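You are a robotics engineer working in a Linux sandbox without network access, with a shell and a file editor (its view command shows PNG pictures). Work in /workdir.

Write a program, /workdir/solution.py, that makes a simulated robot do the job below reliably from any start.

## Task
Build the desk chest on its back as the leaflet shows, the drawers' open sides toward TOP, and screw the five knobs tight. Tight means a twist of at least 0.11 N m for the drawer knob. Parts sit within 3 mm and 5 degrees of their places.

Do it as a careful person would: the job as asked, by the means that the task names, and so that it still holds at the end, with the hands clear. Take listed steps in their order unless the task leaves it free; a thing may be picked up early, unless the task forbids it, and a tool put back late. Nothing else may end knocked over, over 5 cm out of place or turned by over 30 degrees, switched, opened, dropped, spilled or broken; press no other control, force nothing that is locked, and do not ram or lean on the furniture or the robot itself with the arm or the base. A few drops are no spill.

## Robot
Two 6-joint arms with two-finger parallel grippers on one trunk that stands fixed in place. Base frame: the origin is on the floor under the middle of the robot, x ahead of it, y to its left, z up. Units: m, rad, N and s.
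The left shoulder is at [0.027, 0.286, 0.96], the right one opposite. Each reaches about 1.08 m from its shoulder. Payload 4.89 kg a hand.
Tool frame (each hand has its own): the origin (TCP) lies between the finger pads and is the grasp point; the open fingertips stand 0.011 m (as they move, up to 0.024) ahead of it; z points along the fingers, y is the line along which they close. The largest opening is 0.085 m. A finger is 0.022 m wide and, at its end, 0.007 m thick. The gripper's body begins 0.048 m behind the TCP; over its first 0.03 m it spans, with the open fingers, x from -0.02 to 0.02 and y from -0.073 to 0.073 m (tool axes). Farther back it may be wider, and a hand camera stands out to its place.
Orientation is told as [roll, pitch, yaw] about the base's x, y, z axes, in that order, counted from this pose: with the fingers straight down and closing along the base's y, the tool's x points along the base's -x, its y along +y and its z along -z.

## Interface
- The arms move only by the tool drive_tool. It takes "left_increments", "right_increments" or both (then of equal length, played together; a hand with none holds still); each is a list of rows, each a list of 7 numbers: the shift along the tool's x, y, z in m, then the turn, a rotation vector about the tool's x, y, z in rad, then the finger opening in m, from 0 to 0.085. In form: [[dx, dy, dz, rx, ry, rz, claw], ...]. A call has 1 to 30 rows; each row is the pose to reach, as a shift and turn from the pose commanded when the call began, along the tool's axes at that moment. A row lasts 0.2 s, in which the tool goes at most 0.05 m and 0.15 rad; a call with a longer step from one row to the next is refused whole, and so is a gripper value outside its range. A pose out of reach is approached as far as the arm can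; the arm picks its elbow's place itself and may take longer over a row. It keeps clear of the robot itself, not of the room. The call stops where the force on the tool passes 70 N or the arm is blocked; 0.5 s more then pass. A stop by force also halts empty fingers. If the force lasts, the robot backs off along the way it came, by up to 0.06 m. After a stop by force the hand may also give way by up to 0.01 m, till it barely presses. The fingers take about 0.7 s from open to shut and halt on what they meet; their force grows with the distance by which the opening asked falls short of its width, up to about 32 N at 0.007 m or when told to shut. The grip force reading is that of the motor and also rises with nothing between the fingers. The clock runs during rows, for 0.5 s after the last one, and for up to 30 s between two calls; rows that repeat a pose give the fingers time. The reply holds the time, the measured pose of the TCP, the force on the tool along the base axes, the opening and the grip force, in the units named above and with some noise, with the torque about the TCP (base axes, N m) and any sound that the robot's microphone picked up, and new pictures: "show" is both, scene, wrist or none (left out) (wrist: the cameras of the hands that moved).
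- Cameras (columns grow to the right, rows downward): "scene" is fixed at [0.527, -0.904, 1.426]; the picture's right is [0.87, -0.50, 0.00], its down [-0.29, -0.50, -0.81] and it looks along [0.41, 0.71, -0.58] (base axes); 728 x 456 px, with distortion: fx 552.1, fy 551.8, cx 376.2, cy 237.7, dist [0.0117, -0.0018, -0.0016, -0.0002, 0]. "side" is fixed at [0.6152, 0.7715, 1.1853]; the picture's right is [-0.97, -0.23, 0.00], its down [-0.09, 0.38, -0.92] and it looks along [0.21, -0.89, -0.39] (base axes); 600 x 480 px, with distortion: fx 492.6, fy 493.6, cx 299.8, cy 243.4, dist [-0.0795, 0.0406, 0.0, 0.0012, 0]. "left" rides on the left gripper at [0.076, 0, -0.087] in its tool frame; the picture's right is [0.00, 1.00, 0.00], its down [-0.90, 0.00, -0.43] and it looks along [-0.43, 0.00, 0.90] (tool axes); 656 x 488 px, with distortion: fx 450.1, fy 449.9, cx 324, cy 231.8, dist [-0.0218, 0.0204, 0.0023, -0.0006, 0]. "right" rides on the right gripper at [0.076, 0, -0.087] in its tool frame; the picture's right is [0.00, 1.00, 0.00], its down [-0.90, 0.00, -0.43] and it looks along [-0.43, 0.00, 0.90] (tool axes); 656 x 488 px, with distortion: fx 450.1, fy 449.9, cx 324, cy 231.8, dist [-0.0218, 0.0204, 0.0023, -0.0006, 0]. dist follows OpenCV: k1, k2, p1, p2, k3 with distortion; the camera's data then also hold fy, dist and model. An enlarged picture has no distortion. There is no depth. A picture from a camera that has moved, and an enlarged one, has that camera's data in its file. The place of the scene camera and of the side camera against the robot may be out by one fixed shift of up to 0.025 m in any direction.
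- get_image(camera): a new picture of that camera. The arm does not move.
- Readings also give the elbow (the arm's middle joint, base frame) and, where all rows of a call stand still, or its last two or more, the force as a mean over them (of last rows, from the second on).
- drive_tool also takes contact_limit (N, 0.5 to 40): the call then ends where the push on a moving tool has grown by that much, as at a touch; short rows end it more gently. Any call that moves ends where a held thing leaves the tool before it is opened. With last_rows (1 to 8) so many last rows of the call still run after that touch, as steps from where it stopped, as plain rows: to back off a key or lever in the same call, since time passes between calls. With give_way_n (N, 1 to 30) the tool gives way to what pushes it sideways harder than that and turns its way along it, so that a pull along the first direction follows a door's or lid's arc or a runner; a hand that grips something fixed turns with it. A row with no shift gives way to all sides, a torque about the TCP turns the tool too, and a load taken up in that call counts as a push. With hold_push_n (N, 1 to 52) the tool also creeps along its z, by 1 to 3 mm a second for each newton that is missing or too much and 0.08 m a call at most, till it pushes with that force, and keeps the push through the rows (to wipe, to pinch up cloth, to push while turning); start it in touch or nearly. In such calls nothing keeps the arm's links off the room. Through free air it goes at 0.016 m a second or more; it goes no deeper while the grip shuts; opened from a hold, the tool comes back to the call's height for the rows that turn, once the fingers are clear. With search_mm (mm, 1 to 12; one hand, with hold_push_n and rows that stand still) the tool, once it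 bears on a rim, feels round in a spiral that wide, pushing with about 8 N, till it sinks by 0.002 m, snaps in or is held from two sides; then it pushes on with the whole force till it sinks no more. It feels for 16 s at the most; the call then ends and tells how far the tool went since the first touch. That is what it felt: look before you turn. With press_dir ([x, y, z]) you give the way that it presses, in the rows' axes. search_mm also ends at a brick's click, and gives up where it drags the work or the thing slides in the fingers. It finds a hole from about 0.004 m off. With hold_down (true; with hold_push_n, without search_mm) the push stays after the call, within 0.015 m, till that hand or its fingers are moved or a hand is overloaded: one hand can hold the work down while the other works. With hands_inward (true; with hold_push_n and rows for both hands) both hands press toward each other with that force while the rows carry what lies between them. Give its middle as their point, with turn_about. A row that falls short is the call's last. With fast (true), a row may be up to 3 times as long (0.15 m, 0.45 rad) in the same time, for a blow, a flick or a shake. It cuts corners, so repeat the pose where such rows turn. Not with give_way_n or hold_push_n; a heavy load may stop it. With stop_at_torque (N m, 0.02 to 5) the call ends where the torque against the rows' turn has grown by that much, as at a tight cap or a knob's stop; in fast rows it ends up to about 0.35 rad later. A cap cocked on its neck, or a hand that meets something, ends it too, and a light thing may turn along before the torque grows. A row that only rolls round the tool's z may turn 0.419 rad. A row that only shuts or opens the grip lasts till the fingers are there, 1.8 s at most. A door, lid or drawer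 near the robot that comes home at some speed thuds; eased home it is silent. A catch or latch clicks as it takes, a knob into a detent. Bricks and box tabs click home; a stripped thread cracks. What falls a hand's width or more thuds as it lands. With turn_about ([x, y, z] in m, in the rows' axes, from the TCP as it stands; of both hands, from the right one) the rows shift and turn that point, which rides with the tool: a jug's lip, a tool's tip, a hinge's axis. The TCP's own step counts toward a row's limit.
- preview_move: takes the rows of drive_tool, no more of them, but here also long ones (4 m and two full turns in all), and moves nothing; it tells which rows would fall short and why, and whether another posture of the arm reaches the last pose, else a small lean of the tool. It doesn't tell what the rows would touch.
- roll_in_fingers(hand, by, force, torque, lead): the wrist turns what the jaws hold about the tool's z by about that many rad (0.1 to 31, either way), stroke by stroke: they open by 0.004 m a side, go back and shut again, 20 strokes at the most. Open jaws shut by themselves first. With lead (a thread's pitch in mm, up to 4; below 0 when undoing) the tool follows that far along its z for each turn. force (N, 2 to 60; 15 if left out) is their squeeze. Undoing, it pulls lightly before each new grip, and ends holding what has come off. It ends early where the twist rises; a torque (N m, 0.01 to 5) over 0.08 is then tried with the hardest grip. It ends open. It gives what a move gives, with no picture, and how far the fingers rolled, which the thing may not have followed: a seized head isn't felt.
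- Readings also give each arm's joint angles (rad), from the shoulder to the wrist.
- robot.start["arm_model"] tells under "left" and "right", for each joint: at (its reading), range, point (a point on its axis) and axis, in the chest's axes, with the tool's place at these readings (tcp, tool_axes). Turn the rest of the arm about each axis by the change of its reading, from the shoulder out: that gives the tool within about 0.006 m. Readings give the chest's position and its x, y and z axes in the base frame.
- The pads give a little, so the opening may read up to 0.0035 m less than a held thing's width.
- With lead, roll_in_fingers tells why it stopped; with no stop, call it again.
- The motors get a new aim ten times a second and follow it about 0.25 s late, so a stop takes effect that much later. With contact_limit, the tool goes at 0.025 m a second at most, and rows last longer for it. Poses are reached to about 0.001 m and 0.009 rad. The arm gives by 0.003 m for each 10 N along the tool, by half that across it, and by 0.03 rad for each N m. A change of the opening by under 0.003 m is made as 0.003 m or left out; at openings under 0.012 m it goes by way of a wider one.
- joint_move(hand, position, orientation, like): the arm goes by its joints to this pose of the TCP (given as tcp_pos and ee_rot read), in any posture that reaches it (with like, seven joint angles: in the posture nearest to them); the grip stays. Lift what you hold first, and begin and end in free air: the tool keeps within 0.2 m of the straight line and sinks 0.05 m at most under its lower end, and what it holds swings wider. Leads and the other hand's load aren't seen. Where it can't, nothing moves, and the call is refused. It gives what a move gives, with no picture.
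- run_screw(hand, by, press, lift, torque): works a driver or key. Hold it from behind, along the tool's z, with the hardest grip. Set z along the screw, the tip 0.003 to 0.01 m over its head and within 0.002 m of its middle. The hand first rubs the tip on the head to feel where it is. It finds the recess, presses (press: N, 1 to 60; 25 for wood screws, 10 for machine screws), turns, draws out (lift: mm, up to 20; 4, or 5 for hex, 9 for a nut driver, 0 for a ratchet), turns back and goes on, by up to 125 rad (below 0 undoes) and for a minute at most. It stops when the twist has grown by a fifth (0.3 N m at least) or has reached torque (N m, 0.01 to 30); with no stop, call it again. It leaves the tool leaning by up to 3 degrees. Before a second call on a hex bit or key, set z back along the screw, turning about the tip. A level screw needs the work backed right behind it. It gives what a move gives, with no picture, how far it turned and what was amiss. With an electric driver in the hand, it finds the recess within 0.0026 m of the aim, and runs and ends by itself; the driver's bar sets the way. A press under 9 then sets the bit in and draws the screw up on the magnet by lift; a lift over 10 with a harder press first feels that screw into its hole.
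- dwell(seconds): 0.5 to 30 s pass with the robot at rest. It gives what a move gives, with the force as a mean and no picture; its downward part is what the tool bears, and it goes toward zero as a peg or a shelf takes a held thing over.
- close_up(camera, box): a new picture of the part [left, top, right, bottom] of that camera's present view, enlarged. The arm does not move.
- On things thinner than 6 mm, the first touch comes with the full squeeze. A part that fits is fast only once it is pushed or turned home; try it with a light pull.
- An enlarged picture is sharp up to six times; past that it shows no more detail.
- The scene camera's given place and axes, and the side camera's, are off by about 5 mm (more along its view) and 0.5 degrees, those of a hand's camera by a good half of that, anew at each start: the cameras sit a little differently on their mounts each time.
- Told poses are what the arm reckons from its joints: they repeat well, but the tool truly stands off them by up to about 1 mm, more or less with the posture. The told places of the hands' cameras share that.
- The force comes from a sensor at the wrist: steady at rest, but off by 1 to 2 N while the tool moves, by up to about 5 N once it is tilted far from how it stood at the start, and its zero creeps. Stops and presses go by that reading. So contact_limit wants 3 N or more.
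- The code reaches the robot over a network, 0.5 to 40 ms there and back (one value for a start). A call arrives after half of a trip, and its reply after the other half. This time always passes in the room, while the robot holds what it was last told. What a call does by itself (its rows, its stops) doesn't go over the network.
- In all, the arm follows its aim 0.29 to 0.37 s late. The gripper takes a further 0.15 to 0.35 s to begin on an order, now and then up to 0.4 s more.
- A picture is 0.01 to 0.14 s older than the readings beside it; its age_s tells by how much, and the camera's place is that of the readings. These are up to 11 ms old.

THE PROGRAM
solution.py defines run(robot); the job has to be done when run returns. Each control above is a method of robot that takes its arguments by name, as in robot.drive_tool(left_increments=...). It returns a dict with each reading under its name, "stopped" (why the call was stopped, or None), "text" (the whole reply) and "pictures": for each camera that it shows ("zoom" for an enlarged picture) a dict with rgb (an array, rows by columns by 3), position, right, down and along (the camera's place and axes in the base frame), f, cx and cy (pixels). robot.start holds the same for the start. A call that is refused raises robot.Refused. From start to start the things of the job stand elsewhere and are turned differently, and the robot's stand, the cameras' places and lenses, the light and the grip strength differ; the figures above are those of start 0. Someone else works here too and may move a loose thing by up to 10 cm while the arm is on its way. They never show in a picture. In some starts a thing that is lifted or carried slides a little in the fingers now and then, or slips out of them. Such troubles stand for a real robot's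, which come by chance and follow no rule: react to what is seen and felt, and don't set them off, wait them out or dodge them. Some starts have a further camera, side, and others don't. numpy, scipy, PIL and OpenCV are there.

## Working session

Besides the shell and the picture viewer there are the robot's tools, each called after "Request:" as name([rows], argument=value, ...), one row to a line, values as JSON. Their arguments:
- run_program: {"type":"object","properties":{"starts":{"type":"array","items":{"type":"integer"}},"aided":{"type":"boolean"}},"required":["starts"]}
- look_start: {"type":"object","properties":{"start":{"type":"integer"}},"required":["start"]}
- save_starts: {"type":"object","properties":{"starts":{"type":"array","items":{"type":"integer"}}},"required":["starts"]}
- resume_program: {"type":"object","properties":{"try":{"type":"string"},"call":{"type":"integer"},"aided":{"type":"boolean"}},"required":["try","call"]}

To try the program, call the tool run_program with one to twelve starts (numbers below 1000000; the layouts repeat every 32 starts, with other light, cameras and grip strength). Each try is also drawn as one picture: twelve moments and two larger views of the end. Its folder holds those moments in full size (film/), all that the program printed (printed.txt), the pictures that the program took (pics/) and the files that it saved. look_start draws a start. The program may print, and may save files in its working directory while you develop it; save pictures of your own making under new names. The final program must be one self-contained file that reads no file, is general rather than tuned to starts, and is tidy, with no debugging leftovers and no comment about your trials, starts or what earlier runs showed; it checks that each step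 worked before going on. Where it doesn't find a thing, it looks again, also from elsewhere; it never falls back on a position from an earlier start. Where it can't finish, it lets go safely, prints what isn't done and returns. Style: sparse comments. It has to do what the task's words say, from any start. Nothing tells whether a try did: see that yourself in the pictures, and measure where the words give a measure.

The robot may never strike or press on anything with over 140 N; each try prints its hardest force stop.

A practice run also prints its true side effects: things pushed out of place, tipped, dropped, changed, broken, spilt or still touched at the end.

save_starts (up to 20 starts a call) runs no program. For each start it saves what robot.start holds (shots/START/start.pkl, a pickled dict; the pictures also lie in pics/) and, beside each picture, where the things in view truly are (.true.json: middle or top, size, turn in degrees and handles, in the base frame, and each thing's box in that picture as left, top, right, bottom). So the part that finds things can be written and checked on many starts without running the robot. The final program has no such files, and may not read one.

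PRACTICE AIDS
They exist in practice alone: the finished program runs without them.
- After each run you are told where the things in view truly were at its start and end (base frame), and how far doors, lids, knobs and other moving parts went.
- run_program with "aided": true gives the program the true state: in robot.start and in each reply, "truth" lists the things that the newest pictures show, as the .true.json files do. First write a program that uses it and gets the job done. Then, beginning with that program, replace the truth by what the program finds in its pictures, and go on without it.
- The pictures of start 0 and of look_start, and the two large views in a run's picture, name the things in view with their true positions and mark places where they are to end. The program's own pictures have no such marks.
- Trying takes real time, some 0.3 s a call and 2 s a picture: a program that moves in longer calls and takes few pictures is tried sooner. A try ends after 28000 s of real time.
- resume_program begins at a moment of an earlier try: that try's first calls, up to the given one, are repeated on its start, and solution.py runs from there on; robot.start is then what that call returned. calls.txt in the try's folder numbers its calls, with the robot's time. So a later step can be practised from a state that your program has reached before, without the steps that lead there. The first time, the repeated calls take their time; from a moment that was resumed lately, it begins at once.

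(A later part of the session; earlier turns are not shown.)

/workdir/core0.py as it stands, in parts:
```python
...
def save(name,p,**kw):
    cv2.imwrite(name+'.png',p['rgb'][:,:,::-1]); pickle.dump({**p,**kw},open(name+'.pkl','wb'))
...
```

```bash
cd /workdir && ls runs/065_start28 runs/065_start28/film | head -40 && cat src/i_knobs.py && python3 - <<'E'
from PIL import Image
ims=[]
for s in [28,29,30,31,321,354,387,420,453,486]:
    im=Image.open(f'runs/065_start{s}/film.png').convert('RGB')
    ims.append(im.crop((960,400,1280,600)).resize((512,320),Image.LANCZOS))
W=Image.new('RGB',(512*3,320*4))
for i,im in enumerate(ims): W.paste(im,(i%3*512,i//3*320))
W.save('tmp/ends.png')
E
```

```text
runs/065_start28:
calls.txt
film
film.png
pics
printed.txt
solution.py

runs/065_start28/film:
00_0s.png
01_47s.png
02_116s.png
03_172s.png
04_279s.png
05_437s.png
06_676s.png
07_884s.png
08_1092s.png
09_1283s.png
10_1594s.png
11_1907s.png


# ---------------------------------------------------------------- the knobs

LEAD = 0.001
LOOSE = KNOB_WIDTH + SLACK
TIGHT = 0.11


def set_on(bench, arm, home):
    """Feels the drawer's front with the knob, then lowers the knob until it sinks over the stud."""
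    beside = home @ frame(-0.016 * X)
    bring(bench, arm, shifted(beside, z=0.003))
    arm.move(shifted(beside, z=0.007) @ arm.hold, step=0.01)
    if not arm.move(shifted(beside, z=-0.008) @ arm.hold, step=0.002, contact_limit=5):
        raise Trouble("a knob does not touch the drawer")
    arm.hold = shifted(arm.hold, z=(arm.pose @ inv(arm.hold))[2, 3] - home[2, 3])
    arm.move(*(shifted(T, z=STUD + 0.008) @ arm.hold for T in (beside, home)), step=0.01, stay=2)
    scene, knob = Scene([arm.look()], bench.known(arm.load)), arm.pose @ inv(arm.hold)
    seen = scene.refine(KNOB, knob, (0.002, 0, 0, 0, 0, 0), slacks=(12, 8, 5, 3, 2))
    if scene.match(KNOB.edges, seen) > 0.3:
        arm.hold = inv(seen) @ arm.pose
    for x, y in NUDGES * 0.8:
        top = shifted(home, x, y, STUD)
        arm.settle(shifted(top, z=0.004) @ arm.hold)
        arm.move(shifted(top, z=-0.0045) @ arm.hold, step=0.0012, stay=3)
        if (arm.pose @ inv(arm.hold))[2, 3] < top[2, 3] - 0.0015:
            return
        arm.move(shifted(top, z=0.005) @ arm.hold)
    raise Trouble("a knob does not find its stud")


def tighten(arm, pose_at, yaw):
    """With the fingers round the seated knob, turns it in small steps until it clearly bears enough torque."""
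    free, twists = [], []
    for _ in range(5):
        arm.rest(3)
        free.append(arm.moment[2])
    arm.grip(0)
    for step in range(1, 16):
        arm.drive([pose_at(yaw - 0.035 * step)] * 3)
        twists.append(arm.moment[2] - np.mean(free))
        if any(np.sum(twists[-count:]) / count > TIGHT + margin for count, margin in ((2, 0.1), (5, 0.05), (10, 0.02))):
            return True
    return False


def screw(arm, home, usual_hold, low, high):
    """Turns the knob down stroke by stroke between the two yaws; tells whether it got tight."""
    x, y, start = place(arm.pose @ inv(arm.hold))
    turn = 0.0

    def pose_at(yaw, ahead=0.0):
        return upright((x, y, max(home[2, 3], start - (turn + ahead) * LEAD / 2 / PI) - 0.001), yaw) @ arm.hold

    def yaw_now():
        return (low + high) / 2 + wrap(yaw_of(arm.pose @ inv(arm.hold)) - (low + high) / 2)

    def arc(start, end, swing):
        return np.linspace(start, end, 2 + int(abs(end - start) / swing))[1:]

    while turn < 55 and abs(arm.gap - KNOB_WIDTH) < 0.003:
        first, free = yaw_now(), arm.moment[2]
        yaws = arc(first, low, 0.14 if turn + first - low < 33 else 0.1)
        stopped = arm.drive([pose_at(yaw, first - yaw) for yaw in yaws], stop_at_torque=0.16) or arm.moment[2] - free > 0.1
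        last = yaw_now()
        turn += max(first - last, 0.3)
        arm.hold = usual_hold
        back = [arm.goal] + [shifted(pose_at(yaw), z=0.001) for yaw in arc(last, high, 0.3)]
        arm.drive(back + back[-1:] * 3, claw=[LOOSE] * (len(back) + 2) + [LOOSE if stopped else 0], fast=True)
        if stopped and tighten(arm, pose_at, high):
            return True
    return False


def screw_on(bench, thing, plan):
    arm = bench.clear_for(plan.take.arm)
    low, high = sweep(arm, plan.seat.pose, plan.take.hold, bench.boxes(thing))
    begun = guided(thing, plan.seat)
    stud = place(thing.pose if begun else plan.seat.pose) * (1, 1, 0) + RIM * Z
    if norm((stud - place(thing.pose))[:2]) > 0.025:
        stud = bench.locate_stud(arm, plan.seat)
    if stud is None:
        raise Trouble(f"the stud for the {plan.seat.name} is not to be seen")
    home = upright(stud + KNOB.height / 2 * Z, np.clip(arm.heading(stud), low + 0.5, high))
    if begun:
        pose = shifted(home, z=max(thing.pose[2, 3] - home[2, 3], 0))
        take(bench, thing, plan.take._replace(pose=pose, tool=pose @ plan.take.hold), lift=False)
    else:
        take(bench, thing, plan.take)
        set_on(bench, arm, home)
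    tight = screw(arm, home, plan.take.hold, low, high)
    let_go(bench, arm)
    if not tight:
        raise Trouble("a knob does not get tight")
```

View /workdir/runs/065_start387/film.png

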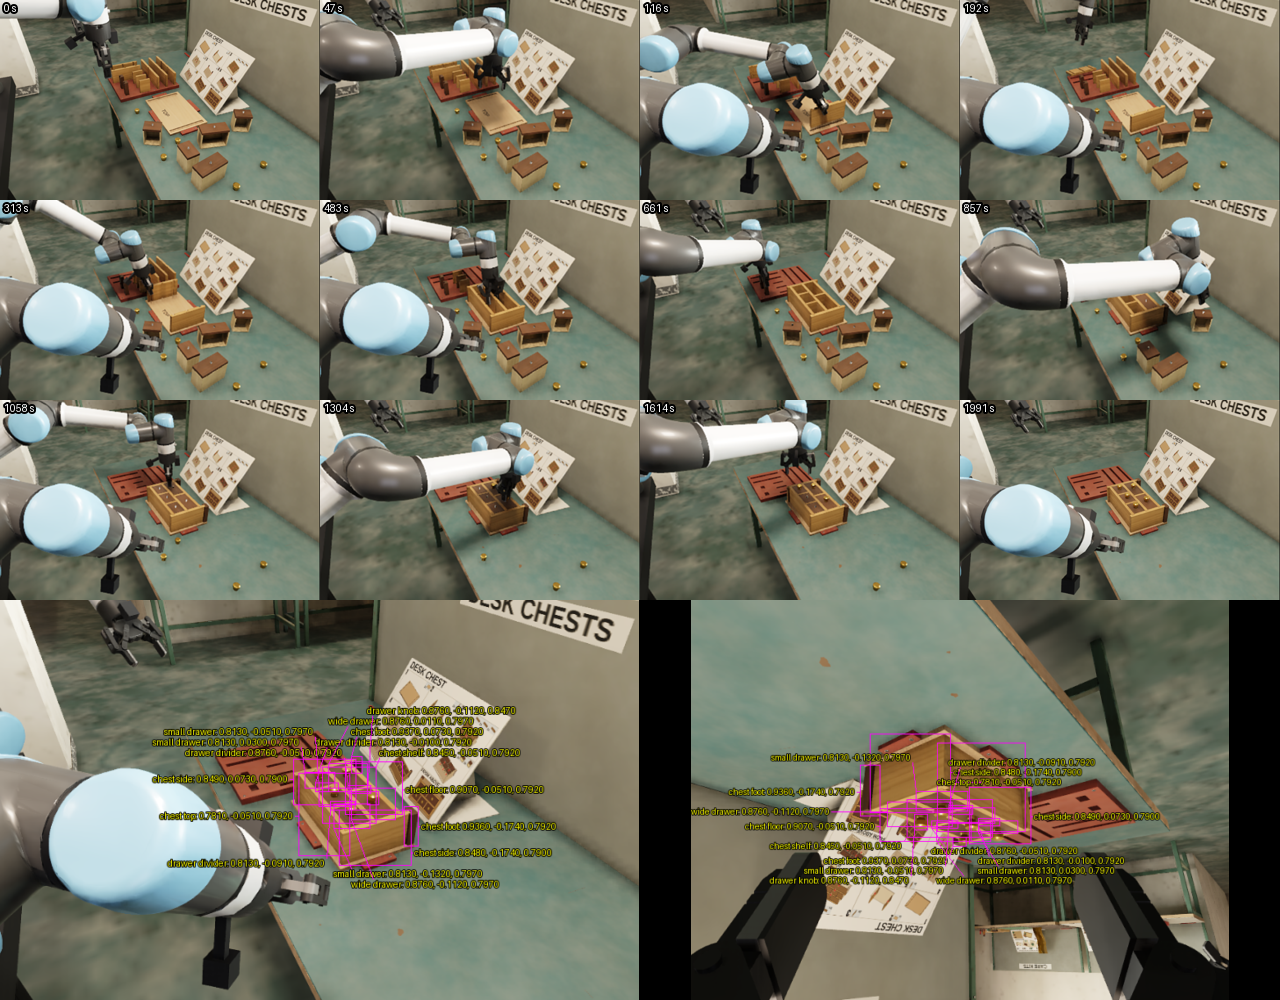

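```bash
cd /workdir && python3 - <<'E'
from PIL import Image, ImageDraw
import glob
S=[28,29,30,31,321,354,387,420,453,486]
W=Image.new('RGB',(480*4,390*3))
for i,s in enumerate(S):
    im=Image.open(sorted(glob.glob(f'runs/065_start{s}/film/*.png'))[-1]).convert('RGB')
    w,h=im.size
    im=im.crop((int(w*.33),int(h*.22),int(w*.77),int(h*.80))).resize((480,390),Image.LANCZOS)
    ImageDraw.Draw(im).text((5,5),str(s),fill=(255,255,0))
    W.paste(im,(i%4*480,i//4*390))
W.save('tmp/ends.png'); print(w,h)
E
cmp solution.py runs/065_start28/solution.py && echo same; tail -5 runs/065_start28/calls.txt | cut -c1-200; for s in 28 29 30 31 321 354 387 420 453 486; do echo $s $(grep -ci "thud\|crack" runs/065_start$s/calls.txt); done
```

```text
640 400
same
883 1899.0 s get_image
884 1902.0 s drive_tool
885 1902.0 s get_image
886 1903.9 s drive_tool
887 1907.4 s drive_tool
28 0
29 0
30 0
31 0
321 0
354 0
387 0
420 0
453 0
486 0
```

View /workdir/tmp/ends.png

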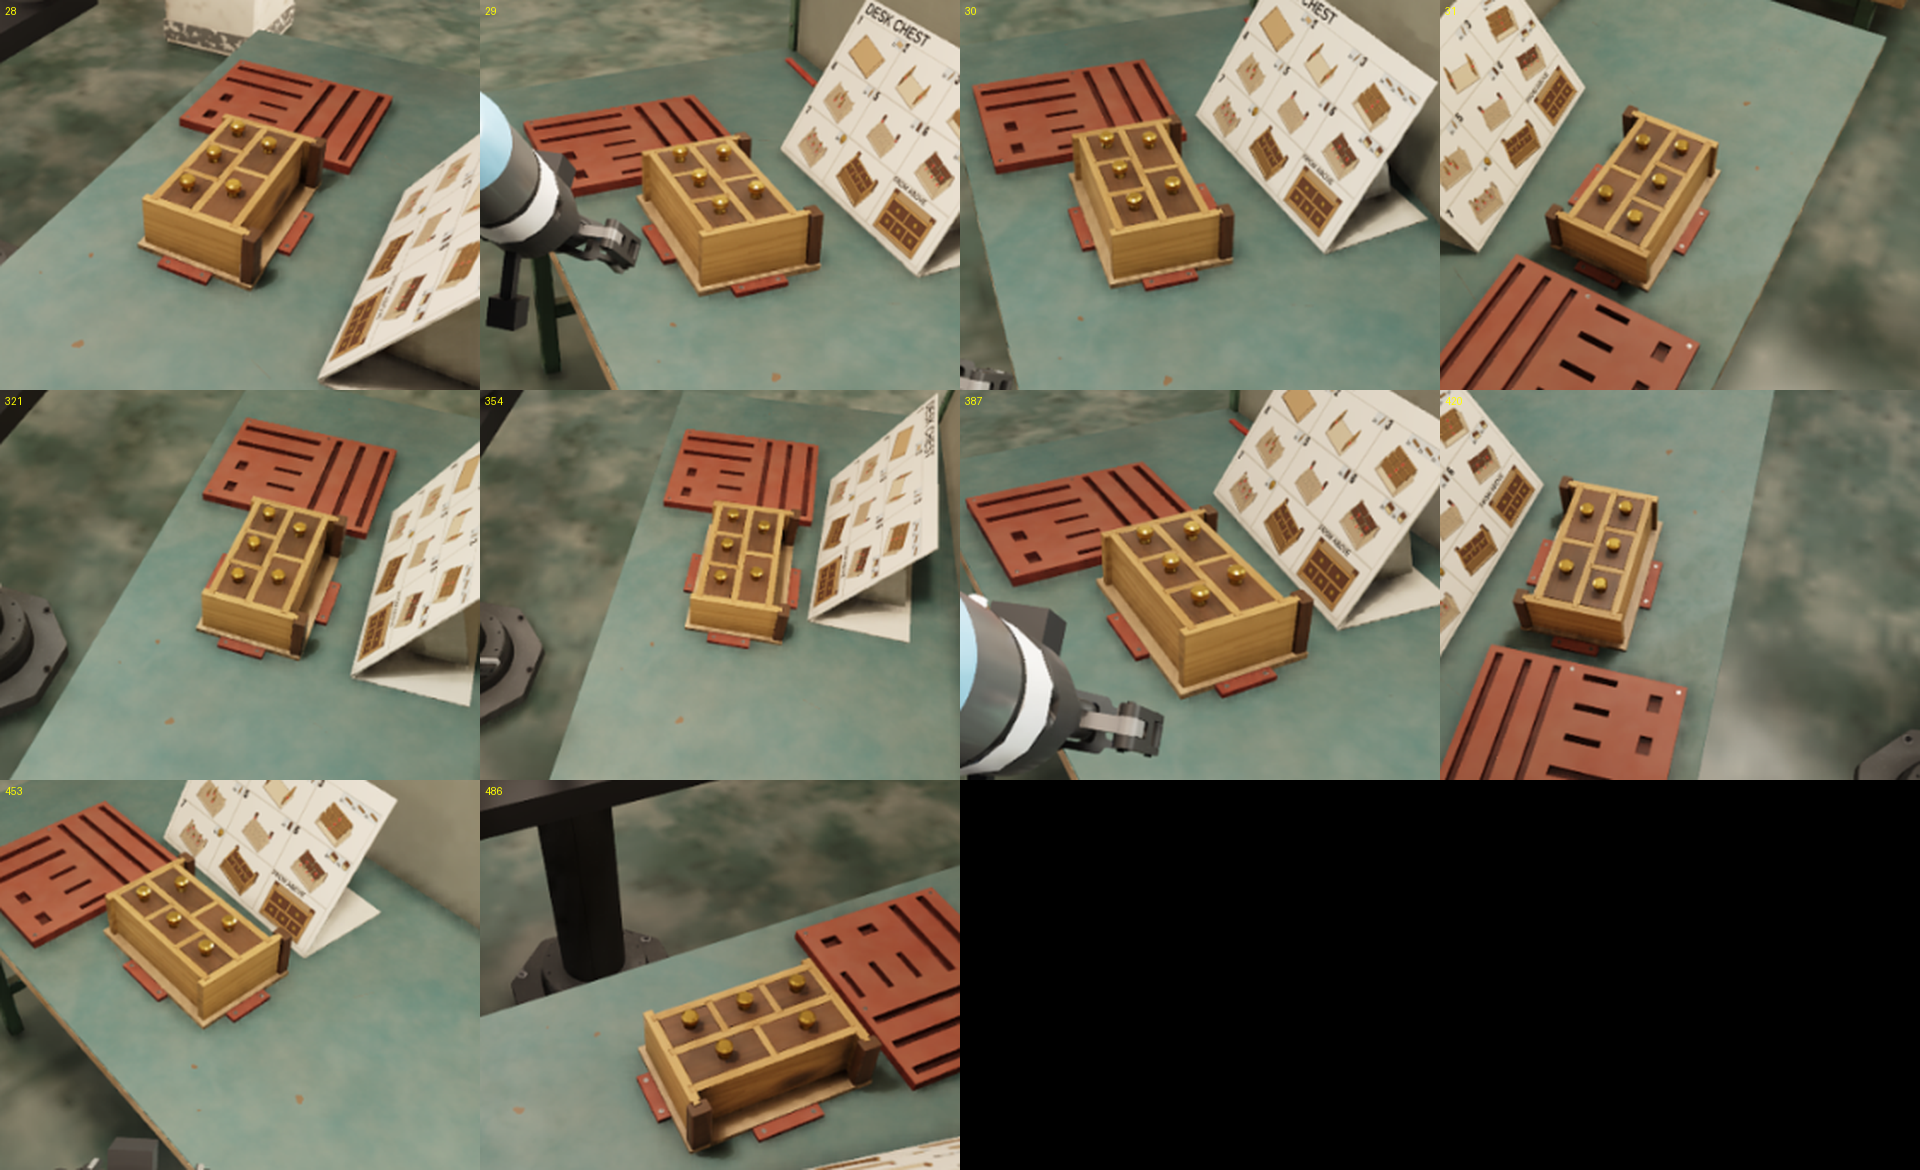

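Request:
run_program(starts=[1031,2056,3081,4106,5131,6156,7181,8206,9231,10240], aided=false)

```text
start 1031: the program ran to its end; ended at 1911 s after 875 calls; force stops 0; side effects: none; picture: runs/066_start1031/film.png
truly, at the start (base frame, m): chest side middle [0.74, 0.37, 0.789], turned 90.0 degrees; chest side middle [0.739, 0.315, 0.789], turned -90.0 degrees; chest top middle [0.91, 0.27, 0.787], turned -90.0 degrees; chest shelf middle [0.96, 0.27, 0.787], turned -90.0 degrees; chest floor middle [0.86, 0.27, 0.787], turned -90.0 degrees; drawer divider middle [0.785, 0.26, 0.786], turned -90.0 degrees; drawer divider middle [0.785, 0.208, 0.786], turned -90.0 degrees; drawer divider middle [0.785, 0.156, 0.786], turned -90.0 degrees; chest foot middle [0.69, 0.245, 0.787], turned -90.0 degrees; chest foot middle [0.69, 0.175, 0.787], turned -90.0 degrees; small drawer middle [1.019, -0.145, 0.787], turned -86.0 degrees; small drawer middle [0.742, -0.41, 0.787], turned -163.0 degrees; small drawer middle [0.83, -0.512, 0.787], turned -73.0 degrees; wide drawer middle [0.912, -0.29, 0.787], turned 156.0 degrees; wide drawer middle [1.039, -0.443, 0.787], turned 18.0 degrees; drawer knob middle [0.684, -0.001, 0.751], turned -88.0 degrees
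truly, at the end (base frame, m): chest side middle [0.849, 0.073, 0.79], turned 90.0 degrees; chest side middle [0.848, -0.174, 0.79], turned -90.0 degrees; chest top middle [0.781, -0.05, 0.792], turned -90.0 degrees; chest shelf middle [0.845, -0.05, 0.792], turned -90.0 degrees; chest floor middle [0.907, -0.05, 0.792], turned -90.0 degrees; drawer divider middle [0.876, -0.05, 0.792], turned -90.0 degrees; drawer divider middle [0.813, -0.009, 0.792], turned -90.0 degrees; drawer divider middle [0.813, -0.09, 0.792], turned -90.0 degrees; chest foot middle [0.936, 0.073, 0.792], turned -90.0 degrees; chest foot middle [0.935, -0.174, 0.792], turned -90.0 degrees; small drawer middle [0.813, 0.031, 0.797], turned -91.0 degrees; small drawer middle [0.813, -0.05, 0.797], turned -91.0 degrees; small drawer middle [0.813, -0.131, 0.797], turned -91.0 degrees; wide drawer middle [0.876, 0.011, 0.797], turned -90.0 degrees; wide drawer middle [0.876, -0.111, 0.797], turned -91.0 degrees; drawer knob middle [0.876, 0.011, 0.847], turned -94.0 degrees
The chest is built and its knobs are tight.

start 2056: the program ran to its end; ended at 1911 s after 908 calls; force stops 0; side effects: none; picture: runs/066_start2056/film.png
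truly, at the start (base frame, m): chest side middle [0.74, 0.32, 0.789], turned 90.0 degrees; chest side middle [0.739, 0.265, 0.789], turned -90.0 degrees; chest top middle [0.91, 0.22, 0.787], turned -90.0 degrees; chest shelf middle [0.96, 0.22, 0.787], turned -90.0 degrees; chest floor middle [0.86, 0.22, 0.787], turned -90.0 degrees; drawer divider middle [0.785, 0.21, 0.786], turned -90.0 degrees; drawer divider middle [0.785, 0.158, 0.786], turned -90.0 degrees; drawer divider middle [0.785, 0.106, 0.786], turned -90.0 degrees; chest foot middle [0.69, 0.195, 0.787], turned -90.0 degrees; chest foot middle [0.69, 0.125, 0.787], turned -90.0 degrees; small drawer middle [1.012, -0.58, 0.787], turned -56.0 degrees; small drawer middle [0.691, -0.423, 0.787], turned 25.0 degrees; small drawer middle [0.8, -0.639, 0.787], turned -92.0 degrees; wide drawer middle [0.996, -0.308, 0.787], turned -177.0 degrees; wide drawer middle [1.119, -0.372, 0.787], turned -57.0 degrees; drawer knob middle [0.93, -0.366, 0.751], turned -86.0 degrees
truly, at the end (base frame, m): chest side middle [0.85, 0.024, 0.79], turned 90.0 degrees; chest side middle [0.849, -0.223, 0.79], turned -90.0 degrees; chest top middle [0.782, -0.099, 0.792], turned -90.0 degrees; chest shelf middle [0.846, -0.1, 0.792], turned -90.0 degrees; chest floor middle [0.908, -0.1, 0.792], turned -90.0 degrees; drawer divider middle [0.877, -0.1, 0.792], turned -90.0 degrees; drawer divider middle [0.814, -0.059, 0.792], turned -91.0 degrees; drawer divider middle [0.814, -0.14, 0.792], turned -91.0 degrees; chest foot middle [0.937, 0.024, 0.792], turned -91.0 degrees; chest foot middle [0.936, -0.224, 0.792], turned -91.0 degrees; small drawer middle [0.814, -0.099, 0.797], turned -91.0 degrees; small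 drawer middle [0.814, -0.019, 0.797], turned -91.0 degrees; small drawer middle [0.813, -0.18, 0.797], turned -92.0 degrees; wide drawer middle [0.877, -0.039, 0.797], turned -91.0 degrees; wide drawer middle [0.877, -0.161, 0.797], turned -91.0 degrees; drawer knob middle [0.877, -0.161, 0.847], turned -57.0 degrees
The chest is built and its knobs are tight.

start 3081: the program ran to its end; ended at 2201 s after 1056 calls; force stops 0; side effects: none; picture: runs/066_start3081/film.png
truly, at the start (base frame, m): chest side middle [0.74, 0.47, 0.789], turned 90.0 degrees; chest side middle [0.739, 0.415, 0.789], turned -90.0 degrees; chest top middle [0.91, 0.37, 0.787], turned -90.0 degrees; chest shelf middle [0.96, 0.37, 0.787], turned -90.0 degrees; chest floor middle [0.86, 0.37, 0.787], turned -90.0 degrees; drawer divider middle [0.785, 0.36, 0.786], turned -90.0 degrees; drawer divider middle [0.785, 0.308, 0.786], turned -90.0 degrees; drawer divider middle [0.785, 0.256, 0.786], turned -90.0 degrees; chest foot middle [0.69, 0.345, 0.787], turned -90.0 degrees; chest foot middle [0.69, 0.275, 0.787], turned -90.0 degrees; small drawer middle [0.696, -0.26, 0.787], turned 66.0 degrees; small drawer middle [0.801, -0.199, 0.787], turned 155.0 degrees; small drawer middle [0.809, -0.475, 0.787], turned -118.0 degrees; wide drawer middle [1.065, -0.126, 0.787], turned 96.0 degrees; wide drawer middle [0.993, -0.331, 0.787], turned 157.0 degrees; drawer knob middle [0.719, -0.356, 0.751], turned 122.0 degrees
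truly, at the end (base frame, m): chest side middle [0.851, 0.173, 0.79], turned 90.0 degrees; chest side middle [0.848, -0.074, 0.79], turned -90.0 degrees; chest top middle [0.782, 0.05, 0.792], turned -90.0 degrees; chest shelf middle [0.845, 0.049, 0.792], turned -90.0 degrees; chest floor middle [0.908, 0.049, 0.792], turned -90.0 degrees; drawer divider middle [0.877, 0.049, 0.792], turned -90.0 degrees; drawer divider middle [0.814, 0.09, 0.792], turned -91.0 degrees; drawer divider middle [0.813, 0.009, 0.792], turned -91.0 degrees; chest foot middle [0.937, 0.172, 0.792], turned -90.0 degrees; chest foot middle [0.936, -0.075, 0.792], turned -90.0 degrees; small drawer middle [0.813, 0.049, 0.797], turned -92.0 degrees; small drawer middle [0.814, 0.131, 0.797], turned -92.0 degrees; small drawer middle [0.813, -0.031, 0.797], turned -92.0 degrees; wide drawer middle [0.877, 0.11, 0.797], turned -91.0 degrees; wide drawer middle [0.877, -0.012, 0.797], turned -91.0 degrees; drawer knob middle [0.813, -0.031, 0.847], turned 153.0 degrees
Trouble: a small drawer slipped out of the fingers
Trouble: a small drawer is no longer where it was
Trouble: a wide drawer slipped out of the fingers
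Trouble: a wide drawer slipped out of the fingers
The chest is built and its knobs are tight.

start 4106: the program ran to its end; ended at 1967 s after 909 calls; force stops 0; side effects: none; picture: runs/066_start4106/film.png
truly, at the start (base frame, m): chest side middle [0.74, 0.37, 0.789], turned 90.0 degrees; chest side middle [0.739, 0.315, 0.789], turned -90.0 degrees; chest top middle [0.91, 0.27, 0.787], turned -90.0 degrees; chest shelf middle [0.96, 0.27, 0.787], turned -90.0 degrees; chest floor middle [0.86, 0.27, 0.787], turned -90.0 degrees; drawer divider middle [0.785, 0.26, 0.786], turned -90.0 degrees; drawer divider middle [0.785, 0.208, 0.786], turned -90.0 degrees; drawer divider middle [0.785, 0.156, 0.786], turned -90.0 degrees; chest foot middle [0.69, 0.245, 0.787], turned -90.0 degrees; chest foot middle [0.69, 0.175, 0.787], turned -90.0 degrees; small drawer middle [0.805, -0.406, 0.787], turned 118.0 degrees; small drawer middle [0.919, -0.316, 0.787], turned -31.0 degrees; small drawer middle [1.049, -0.332, 0.787], turned -158.0 degrees; wide drawer middle [1.025, -0.205, 0.787], turned 72.0 degrees; wide drawer middle [0.906, -0.493, 0.787], turned -75.0 degrees; drawer knob middle [0.677, -0.016, 0.751], turned 53.0 degrees
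truly, at the end (base frame, m): chest side middle [0.849, 0.073, 0.79], turned 90.0 degrees; chest side middle [0.848, -0.174, 0.79], turned -90.0 degrees; chest top middle [0.781, -0.051, 0.792], turned -90.0 degrees; chest shelf middle [0.845, -0.051, 0.792], turned -90.0 degrees; chest floor middle [0.907, -0.051, 0.792], turned -90.0 degrees; drawer divider middle [0.876, -0.051, 0.792], turned -90.0 degrees; drawer divider middle [0.813, -0.011, 0.792], turned -90.0 degrees; drawer divider middle [0.812, -0.091, 0.792], turned -90.0 degrees; chest foot middle [0.936, 0.073, 0.792], turned -90.0 degrees; chest foot middle [0.936, -0.175, 0.792], turned -90.0 degrees; small drawer middle [0.812, -0.132, 0.797], turned -91.0 degrees; small drawer middle [0.813, 0.03, 0.797], turned -91.0 degrees; small drawer middle [0.813, -0.051, 0.797], turned -91.0 degrees; wide drawer middle [0.876, 0.01, 0.797], turned -90.0 degrees; wide drawer middle [0.876, -0.112, 0.797], turned -90.0 degrees; drawer knob middle [0.876, -0.112, 0.847], turned 49.0 degrees
Trouble: a knob is no longer where it was
The chest is built and its knobs are tight.

start 5131: the program ran to its end; ended at 1833 s after 879 calls; force stops 0; side effects: none; picture: runs/066_start5131/film.png
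truly, at the start (base frame, m): chest side middle [0.74, 0.32, 0.789], turned 90.0 degrees; chest side middle [0.739, 0.265, 0.789], turned -90.0 degrees; chest top middle [0.91, 0.22, 0.787], turned -90.0 degrees; chest shelf middle [0.96, 0.22, 0.787], turned -90.0 degrees; chest floor middle [0.86, 0.22, 0.787], turned -90.0 degrees; drawer divider middle [0.785, 0.21, 0.786], turned -90.0 degrees; drawer divider middle [0.785, 0.158, 0.786], turned -90.0 degrees; drawer divider middle [0.785, 0.106, 0.786], turned -90.0 degrees; chest foot middle [0.69, 0.195, 0.787], turned -90.0 degrees; chest foot middle [0.69, 0.125, 0.787], turned -90.0 degrees; small drawer middle [0.866, -0.475, 0.787], turned -158.0 degrees; small drawer middle [1.037, -0.408, 0.787], turned 23.0 degrees; small drawer middle [0.671, -0.452, 0.787], turned -38.0 degrees; wide drawer middle [0.84, -0.36, 0.787], turned -83.0 degrees; wide drawer middle [0.869, -0.645, 0.787], turned 100.0 degrees; drawer knob middle [0.708, -0.31, 0.751], turned 82.0 degrees
truly, at the end (base frame, m): chest side middle [0.849, 0.023, 0.79], turned 90.0 degrees; chest side middle [0.848, -0.223, 0.79], turned -90.0 degrees; chest top middle [0.781, -0.1, 0.792], turned -90.0 degrees; chest shelf middle [0.845, -0.1, 0.792], turned -90.0 degrees; chest floor middle [0.907, -0.1, 0.792], turned -90.0 degrees; drawer divider middle [0.876, -0.1, 0.792], turned -90.0 degrees; drawer divider middle [0.812, -0.059, 0.792], turned -90.0 degrees; drawer divider middle [0.812, -0.14, 0.792], turned -90.0 degrees; chest foot middle [0.936, 0.023, 0.792], turned -90.0 degrees; chest foot middle [0.935, -0.224, 0.792], turned -91.0 degrees; small drawer middle [0.813, -0.019, 0.797], turned -91.0 degrees; small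 drawer middle [0.813, -0.1, 0.797], turned -91.0 degrees; small drawer middle [0.813, -0.181, 0.797], turned -91.0 degrees; wide drawer middle [0.876, -0.04, 0.797], turned -90.0 degrees; wide drawer middle [0.876, -0.161, 0.797], turned -90.0 degrees; drawer knob middle [0.813, -0.019, 0.847], turned 110.0 degrees
The chest is built and its knobs are tight.

start 6156: the program ran to its end; ended at 2141 s after 1023 calls; force stops 0; side effects: none; picture: runs/066_start6156/film.png
truly, at the start (base frame, m): chest side middle [0.74, 0.37, 0.789], turned 90.0 degrees; chest side middle [0.739, 0.315, 0.789], turned -90.0 degrees; chest top middle [0.91, 0.27, 0.787], turned -90.0 degrees; chest shelf middle [0.96, 0.27, 0.787], turned -90.0 degrees; chest floor middle [0.86, 0.27, 0.787], turned -90.0 degrees; drawer divider middle [0.785, 0.26, 0.786], turned -90.0 degrees; drawer divider middle [0.785, 0.208, 0.786], turned -90.0 degrees; drawer divider middle [0.785, 0.156, 0.786], turned -90.0 degrees; chest foot middle [0.69, 0.245, 0.787], turned -90.0 degrees; chest foot middle [0.69, 0.175, 0.787], turned -90.0 degrees; small drawer middle [0.682, -0.163, 0.787], turned 160.0 degrees; small drawer middle [0.859, -0.322, 0.787], turned -25.0 degrees; small drawer middle [0.826, -0.481, 0.787], turned 55.0 degrees; wide drawer middle [1.0, -0.278, 0.787], turned 91.0 degrees; wide drawer middle [1.01, -0.452, 0.787], turned -129.0 degrees; drawer knob middle [0.696, -0.09, 0.751], turned -8.0 degrees
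truly, at the end (base frame, m): chest side middle [0.849, 0.073, 0.79], turned 90.0 degrees; chest side middle [0.848, -0.174, 0.79], turned -90.0 degrees; chest top middle [0.781, -0.05, 0.792], turned -90.0 degrees; chest shelf middle [0.845, -0.051, 0.792], turned -90.0 degrees; chest floor middle [0.908, -0.051, 0.792], turned -90.0 degrees; drawer divider middle [0.876, -0.05, 0.792], turned -90.0 degrees; drawer divider middle [0.813, -0.01, 0.792], turned -90.0 degrees; drawer divider middle [0.813, -0.091, 0.792], turned -91.0 degrees; chest foot middle [0.937, 0.073, 0.792], turned -90.0 degrees; chest foot middle [0.935, -0.174, 0.792], turned -90.0 degrees; small drawer middle [0.813, 0.031, 0.797], turned -91.0 degrees; small drawer middle [0.813, -0.051, 0.797], turned -91.0 degrees; small drawer middle [0.813, -0.131, 0.797], turned -92.0 degrees; wide drawer middle [0.876, 0.011, 0.797], turned -91.0 degrees; wide drawer middle [0.876, -0.111, 0.797], turned -91.0 degrees; drawer knob middle [0.876, 0.011, 0.847], turned -7.0 degrees
Trouble: a wide drawer slipped out of the fingers
Trouble: a small drawer slipped out of the fingers
Trouble: a knob slipped out of the fingers
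The chest is built and its knobs are tight.

start 7181: the program ran to its end; ended at 1996 s after 942 calls; force stops 0; side effects: none; picture: runs/066_start7181/film.png
truly, at the start (base frame, m): chest side middle [0.74, 0.37, 0.789], turned 90.0 degrees; chest side middle [0.739, 0.315, 0.789], turned -90.0 degrees; chest top middle [0.91, 0.27, 0.787], turned -90.0 degrees; chest shelf middle [0.96, 0.27, 0.787], turned -90.0 degrees; chest floor middle [0.86, 0.27, 0.787], turned -90.0 degrees; drawer divider middle [0.785, 0.26, 0.786], turned -90.0 degrees; drawer divider middle [0.785, 0.208, 0.786], turned -90.0 degrees; drawer divider middle [0.785, 0.156, 0.786], turned -90.0 degrees; chest foot middle [0.69, 0.245, 0.787], turned -90.0 degrees; chest foot middle [0.69, 0.175, 0.787], turned -90.0 degrees; small drawer middle [0.84, -0.379, 0.787], turned -90.0 degrees; small drawer middle [0.786, -0.588, 0.787], turned -91.0 degrees; small drawer middle [0.678, -0.442, 0.787], turned -134.0 degrees; wide drawer middle [0.995, -0.257, 0.787], turned -29.0 degrees; wide drawer middle [1.008, -0.458, 0.787], turned -93.0 degrees; drawer knob middle [0.653, -0.021, 0.751], turned 92.0 degrees
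truly, at the end (base frame, m): chest side middle [0.849, 0.073, 0.79], turned 90.0 degrees; chest side middle [0.848, -0.174, 0.79], turned -90.0 degrees; chest top middle [0.781, -0.05, 0.792], turned -90.0 degrees; chest shelf middle [0.845, -0.05, 0.792], turned -90.0 degrees; chest floor middle [0.908, -0.05, 0.792], turned -90.0 degrees; drawer divider middle [0.876, -0.05, 0.792], turned -91.0 degrees; drawer divider middle [0.813, -0.01, 0.792], turned -91.0 degrees; drawer divider middle [0.813, -0.09, 0.792], turned -91.0 degrees; chest foot middle [0.936, 0.073, 0.792], turned -90.0 degrees; chest foot middle [0.935, -0.174, 0.792], turned -90.0 degrees; small drawer middle [0.813, 0.031, 0.797], turned -92.0 degrees; small drawer middle [0.812, -0.131, 0.797], turned -92.0 degrees; small drawer middle [0.813, -0.05, 0.797], turned -91.0 degrees; wide drawer middle [0.876, 0.01, 0.797], turned -91.0 degrees; wide drawer middle [0.876, -0.111, 0.797], turned -91.0 degrees; drawer knob middle [0.876, -0.111, 0.847], turned 85.0 degrees
Trouble: a small drawer is no longer where it was
The chest is built and its knobs are tight.

start 8206: the program ran to its end; ended at 1833 s after 854 calls; force stops 0; side effects: none; picture: runs/066_start8206/film.png
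truly, at the start (base frame, m): chest side middle [0.74, 0.32, 0.789], turned 90.0 degrees; chest side middle [0.739, 0.265, 0.789], turned -90.0 degrees; chest top middle [0.91, 0.22, 0.787], turned -90.0 degrees; chest shelf middle [0.96, 0.22, 0.787], turned -90.0 degrees; chest floor middle [0.86, 0.22, 0.787], turned -90.0 degrees; drawer divider middle [0.785, 0.21, 0.786], turned -90.0 degrees; drawer divider middle [0.785, 0.158, 0.786], turned -90.0 degrees; drawer divider middle [0.785, 0.106, 0.786], turned -90.0 degrees; chest foot middle [0.69, 0.195, 0.787], turned -90.0 degrees; chest foot middle [0.69, 0.125, 0.787], turned -90.0 degrees; small drawer middle [1.012, -0.107, 0.787], turned 29.0 degrees; small drawer middle [0.724, -0.577, 0.787], turned -86.0 degrees; small drawer middle [0.932, -0.651, 0.787], turned -126.0 degrees; wide drawer middle [0.953, -0.366, 0.787], turned -64.0 degrees; wide drawer middle [0.999, -0.505, 0.787], turned -111.0 degrees; drawer knob middle [0.687, -0.178, 0.751], turned -21.0 degrees
truly, at the end (base frame, m): chest side middle [0.85, 0.024, 0.79], turned 90.0 degrees; chest side middle [0.848, -0.223, 0.79], turned -90.0 degrees; chest top middle [0.781, -0.099, 0.792], turned -90.0 degrees; chest shelf middle [0.845, -0.1, 0.792], turned -90.0 degrees; chest floor middle [0.908, -0.1, 0.792], turned -90.0 degrees; drawer divider middle [0.877, -0.099, 0.792], turned -90.0 degrees; drawer divider middle [0.813, -0.059, 0.792], turned -91.0 degrees; drawer divider middle [0.813, -0.14, 0.792], turned -91.0 degrees; chest foot middle [0.937, 0.024, 0.792], turned -89.0 degrees; chest foot middle [0.936, -0.224, 0.792], turned -90.0 degrees; small drawer middle [0.813, -0.1, 0.797], turned -92.0 degrees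; small drawer middle [0.814, -0.018, 0.797], turned -92.0 degrees; small drawer middle [0.812, -0.181, 0.797], turned -92.0 degrees; wide drawer middle [0.876, -0.16, 0.797], turned -91.0 degrees; wide drawer middle [0.877, -0.039, 0.797], turned -91.0 degrees; drawer knob middle [0.877, -0.039, 0.847], turned -9.0 degrees
The chest is built and its knobs are tight.

start 9231: the program ran to its end; ended at 1851 s after 864 calls; force stops 0; side effects: none; picture: runs/066_start9231/film.png
truly, at the start (base frame, m): chest side middle [0.74, 0.42, 0.789], turned 90.0 degrees; chest side middle [0.739, 0.365, 0.789], turned -90.0 degrees; chest top middle [0.91, 0.32, 0.787], turned -90.0 degrees; chest shelf middle [0.96, 0.32, 0.787], turned -90.0 degrees; chest floor middle [0.86, 0.32, 0.787], turned -90.0 degrees; drawer divider middle [0.785, 0.31, 0.786], turned -90.0 degrees; drawer divider middle [0.785, 0.258, 0.786], turned -90.0 degrees; drawer divider middle [0.785, 0.206, 0.786], turned -90.0 degrees; chest foot middle [0.69, 0.295, 0.787], turned -90.0 degrees; chest foot middle [0.69, 0.225, 0.787], turned -90.0 degrees; small drawer middle [0.666, -0.109, 0.787], turned 139.0 degrees; small drawer middle [0.982, -0.458, 0.787], turned 119.0 degrees; small drawer middle [0.805, -0.4, 0.787], turned 51.0 degrees; wide drawer middle [0.877, -0.257, 0.787], turned -109.0 degrees; wide drawer middle [1.071, -0.323, 0.787], turned 117.0 degrees; drawer knob middle [0.907, -0.421, 0.751], turned -76.0 degrees
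truly, at the end (base frame, m): chest side middle [0.849, 0.124, 0.79], turned 90.0 degrees; chest side middle [0.848, -0.124, 0.79], turned -90.0 degrees; chest top middle [0.781, 0.0, 0.792], turned -90.0 degrees; chest shelf middle [0.845, 0.0, 0.792], turned -90.0 degrees; chest floor middle [0.907, 0.0, 0.792], turned -90.0 degrees; drawer divider middle [0.876, 0.0, 0.792], turned -90.0 degrees; drawer divider middle [0.812, 0.04, 0.792], turned -90.0 degrees; drawer divider middle [0.813, -0.04, 0.792], turned -91.0 degrees; chest foot middle [0.936, 0.123, 0.792], turned -92.0 degrees; chest foot middle [0.936, -0.124, 0.792], turned -90.0 degrees; small drawer middle [0.813, 0.081, 0.797], turned -91.0 degrees; small drawer middle [0.813, -0.081, 0.797], turned -92.0 degrees; small drawer middle [0.813, 0.0, 0.797], turned -91.0 degrees; wide drawer middle [0.876, 0.061, 0.797], turned -91.0 degrees; wide drawer middle [0.876, -0.06, 0.797], turned -91.0 degrees; drawer knob middle [0.813, 0.0, 0.847], turned -43.0 degrees
The chest is built and its knobs are tight.

start 10240: the program ran to its end; ended at 1971 s after 908 calls; force stops 0; side effects: none; picture: runs/066_start10240/film.png
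truly, at the start (base frame, m): chest side middle [0.79, 0.32, 0.789], turned 90.0 degrees; chest side middle [0.789, 0.265, 0.789], turned -90.0 degrees; chest top middle [0.96, 0.22, 0.787], turned -90.0 degrees; chest shelf middle [1.01, 0.22, 0.787], turned -90.0 degrees; chest floor middle [0.91, 0.22, 0.787], turned -90.0 degrees; drawer divider middle [0.835, 0.21, 0.786], turned -90.0 degrees; drawer divider middle [0.835, 0.158, 0.786], turned -90.0 degrees; drawer divider middle [0.835, 0.106, 0.786], turned -90.0 degrees; chest foot middle [0.74, 0.195, 0.787], turned -90.0 degrees; chest foot middle [0.74, 0.125, 0.787], turned -90.0 degrees; small drawer middle [1.075, -0.25, 0.787], turned -55.0 degrees; small drawer middle [0.794, -0.46, 0.787], turned 157.0 degrees; small drawer middle [0.903, -0.335, 0.787], turned -67.0 degrees; wide drawer middle [1.073, -0.386, 0.787], turned -89.0 degrees; wide drawer middle [0.961, -0.44, 0.787], turned -156.0 degrees; drawer knob middle [0.785, -0.311, 0.751], turned 155.0 degrees
truly, at the end (base frame, m): chest side middle [0.899, 0.023, 0.79], turned 90.0 degrees; chest side middle [0.898, -0.224, 0.79], turned -90.0 degrees; chest top middle [0.831, -0.1, 0.792], turned -90.0 degrees; chest shelf middle [0.895, -0.101, 0.792], turned -90.0 degrees; chest floor middle [0.958, -0.101, 0.792], turned -90.0 degrees; drawer divider middle [0.926, -0.101, 0.792], turned -91.0 degrees; drawer divider middle [0.863, -0.06, 0.792], turned -91.0 degrees; drawer divider middle [0.863, -0.141, 0.792], turned -90.0 degrees; chest foot middle [0.986, 0.023, 0.792], turned -90.0 degrees; chest foot middle [0.986, -0.224, 0.792], turned -90.0 degrees; small drawer middle [0.863, -0.02, 0.797], turned -91.0 degrees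; small drawer middle [0.863, -0.182, 0.797], turned -92.0 degrees; small drawer middle [0.863, -0.1, 0.797], turned -91.0 degrees; wide drawer middle [0.926, -0.161, 0.797], turned -91.0 degrees; wide drawer middle [0.926, -0.04, 0.797], turned -91.0 degrees; drawer knob middle [0.863, -0.02, 0.847], turned -179.0 degrees
The chest is built and its knobs are tight.
```

```bash
cd /workdir && python3 - <<'E'
from PIL import Image, ImageDraw
import glob
S=[1031,2056,3081,4106,5131,6156,7181,8206,9231,10240]
W=Image.new('RGB',(480*4,390*3))
for i,s in enumerate(S):
    im=Image.open(sorted(glob.glob(f'runs/066_start{s}/film/*.png'))[-1]).convert('RGB')
    w,h=im.size
    im=im.crop((int(w*.33),int(h*.22),int(w*.77),int(h*.80))).resize((480,390),Image.LANCZOS)
    ImageDraw.Draw(im).text((5,5),str(s),fill=(255,255,0))
    W.paste(im,(i%4*480,i//4*390))
W.save('tmp/ends2.png')
E
cmp solution.py runs/066_start1031/solution.py && echo same; cat runs/06[56]_*/printed.txt | sort | uniq -c; grep -l slipped runs/06[56]_*/printed.txt; grep -l "no longer" runs/06[56]_*/printed.txt
```

```text
same
     20 The chest is built and its knobs are tight.
      2 Trouble: a knob is no longer where it was
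      1 Trouble: a knob slipped out of the fingers
      1 Trouble: a side slipped out of the fingers
      4 Trouble: a small drawer is no longer where it was
      2 Trouble: a small drawer slipped out of the fingers
      1 Trouble: a wide drawer is no longer where it was
      3 Trouble: a wide drawer slipped out of the fingers
runs/065_start387/printed.txt
runs/066_start3081/printed.txt
runs/066_start6156/printed.txt
runs/065_start28/printed.txt
runs/065_start29/printed.txt
runs/065_start31/printed.txt
runs/065_start486/printed.txt
runs/066_start3081/printed.txt
runs/066_start4106/printed.txt
runs/066_start7181/printed.txt
```

View /workdir/tmp/ends2.png

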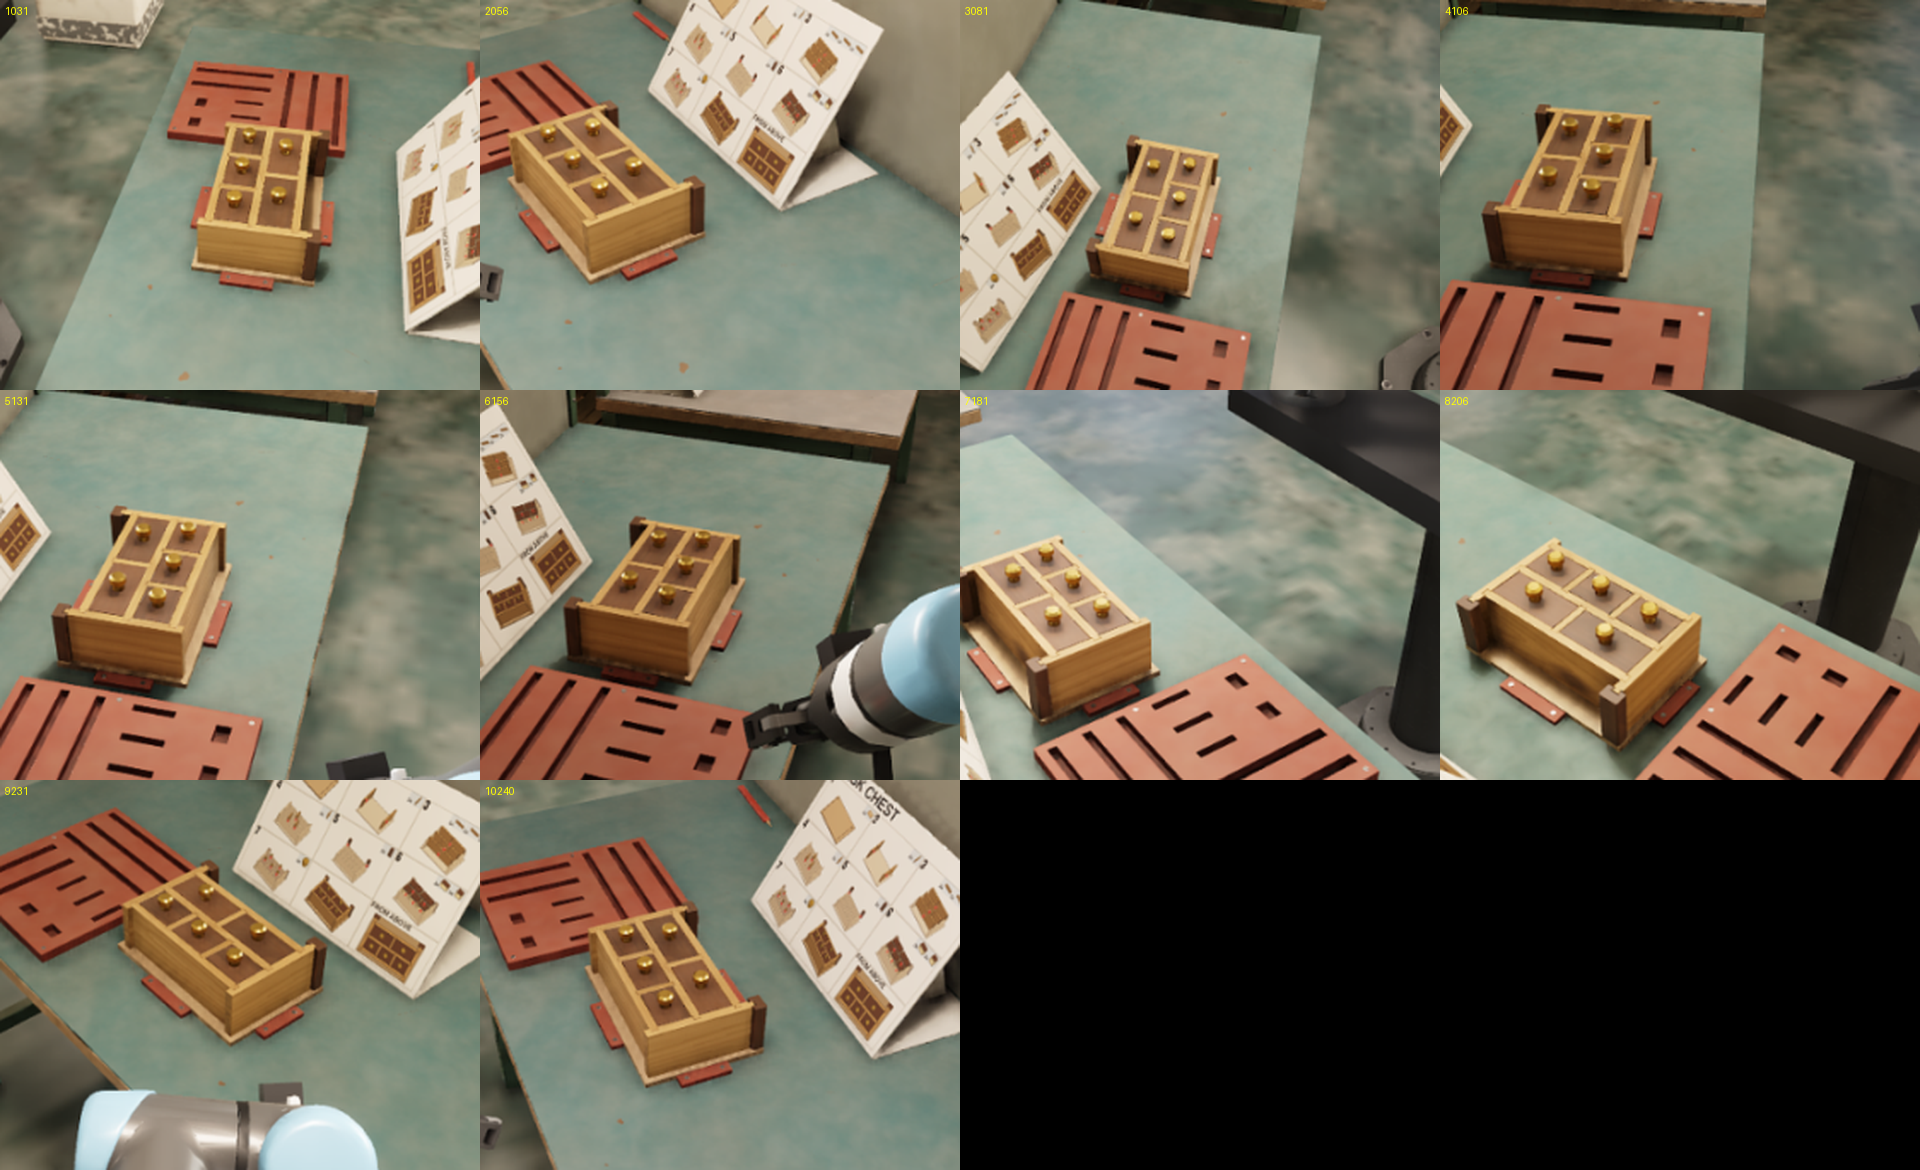

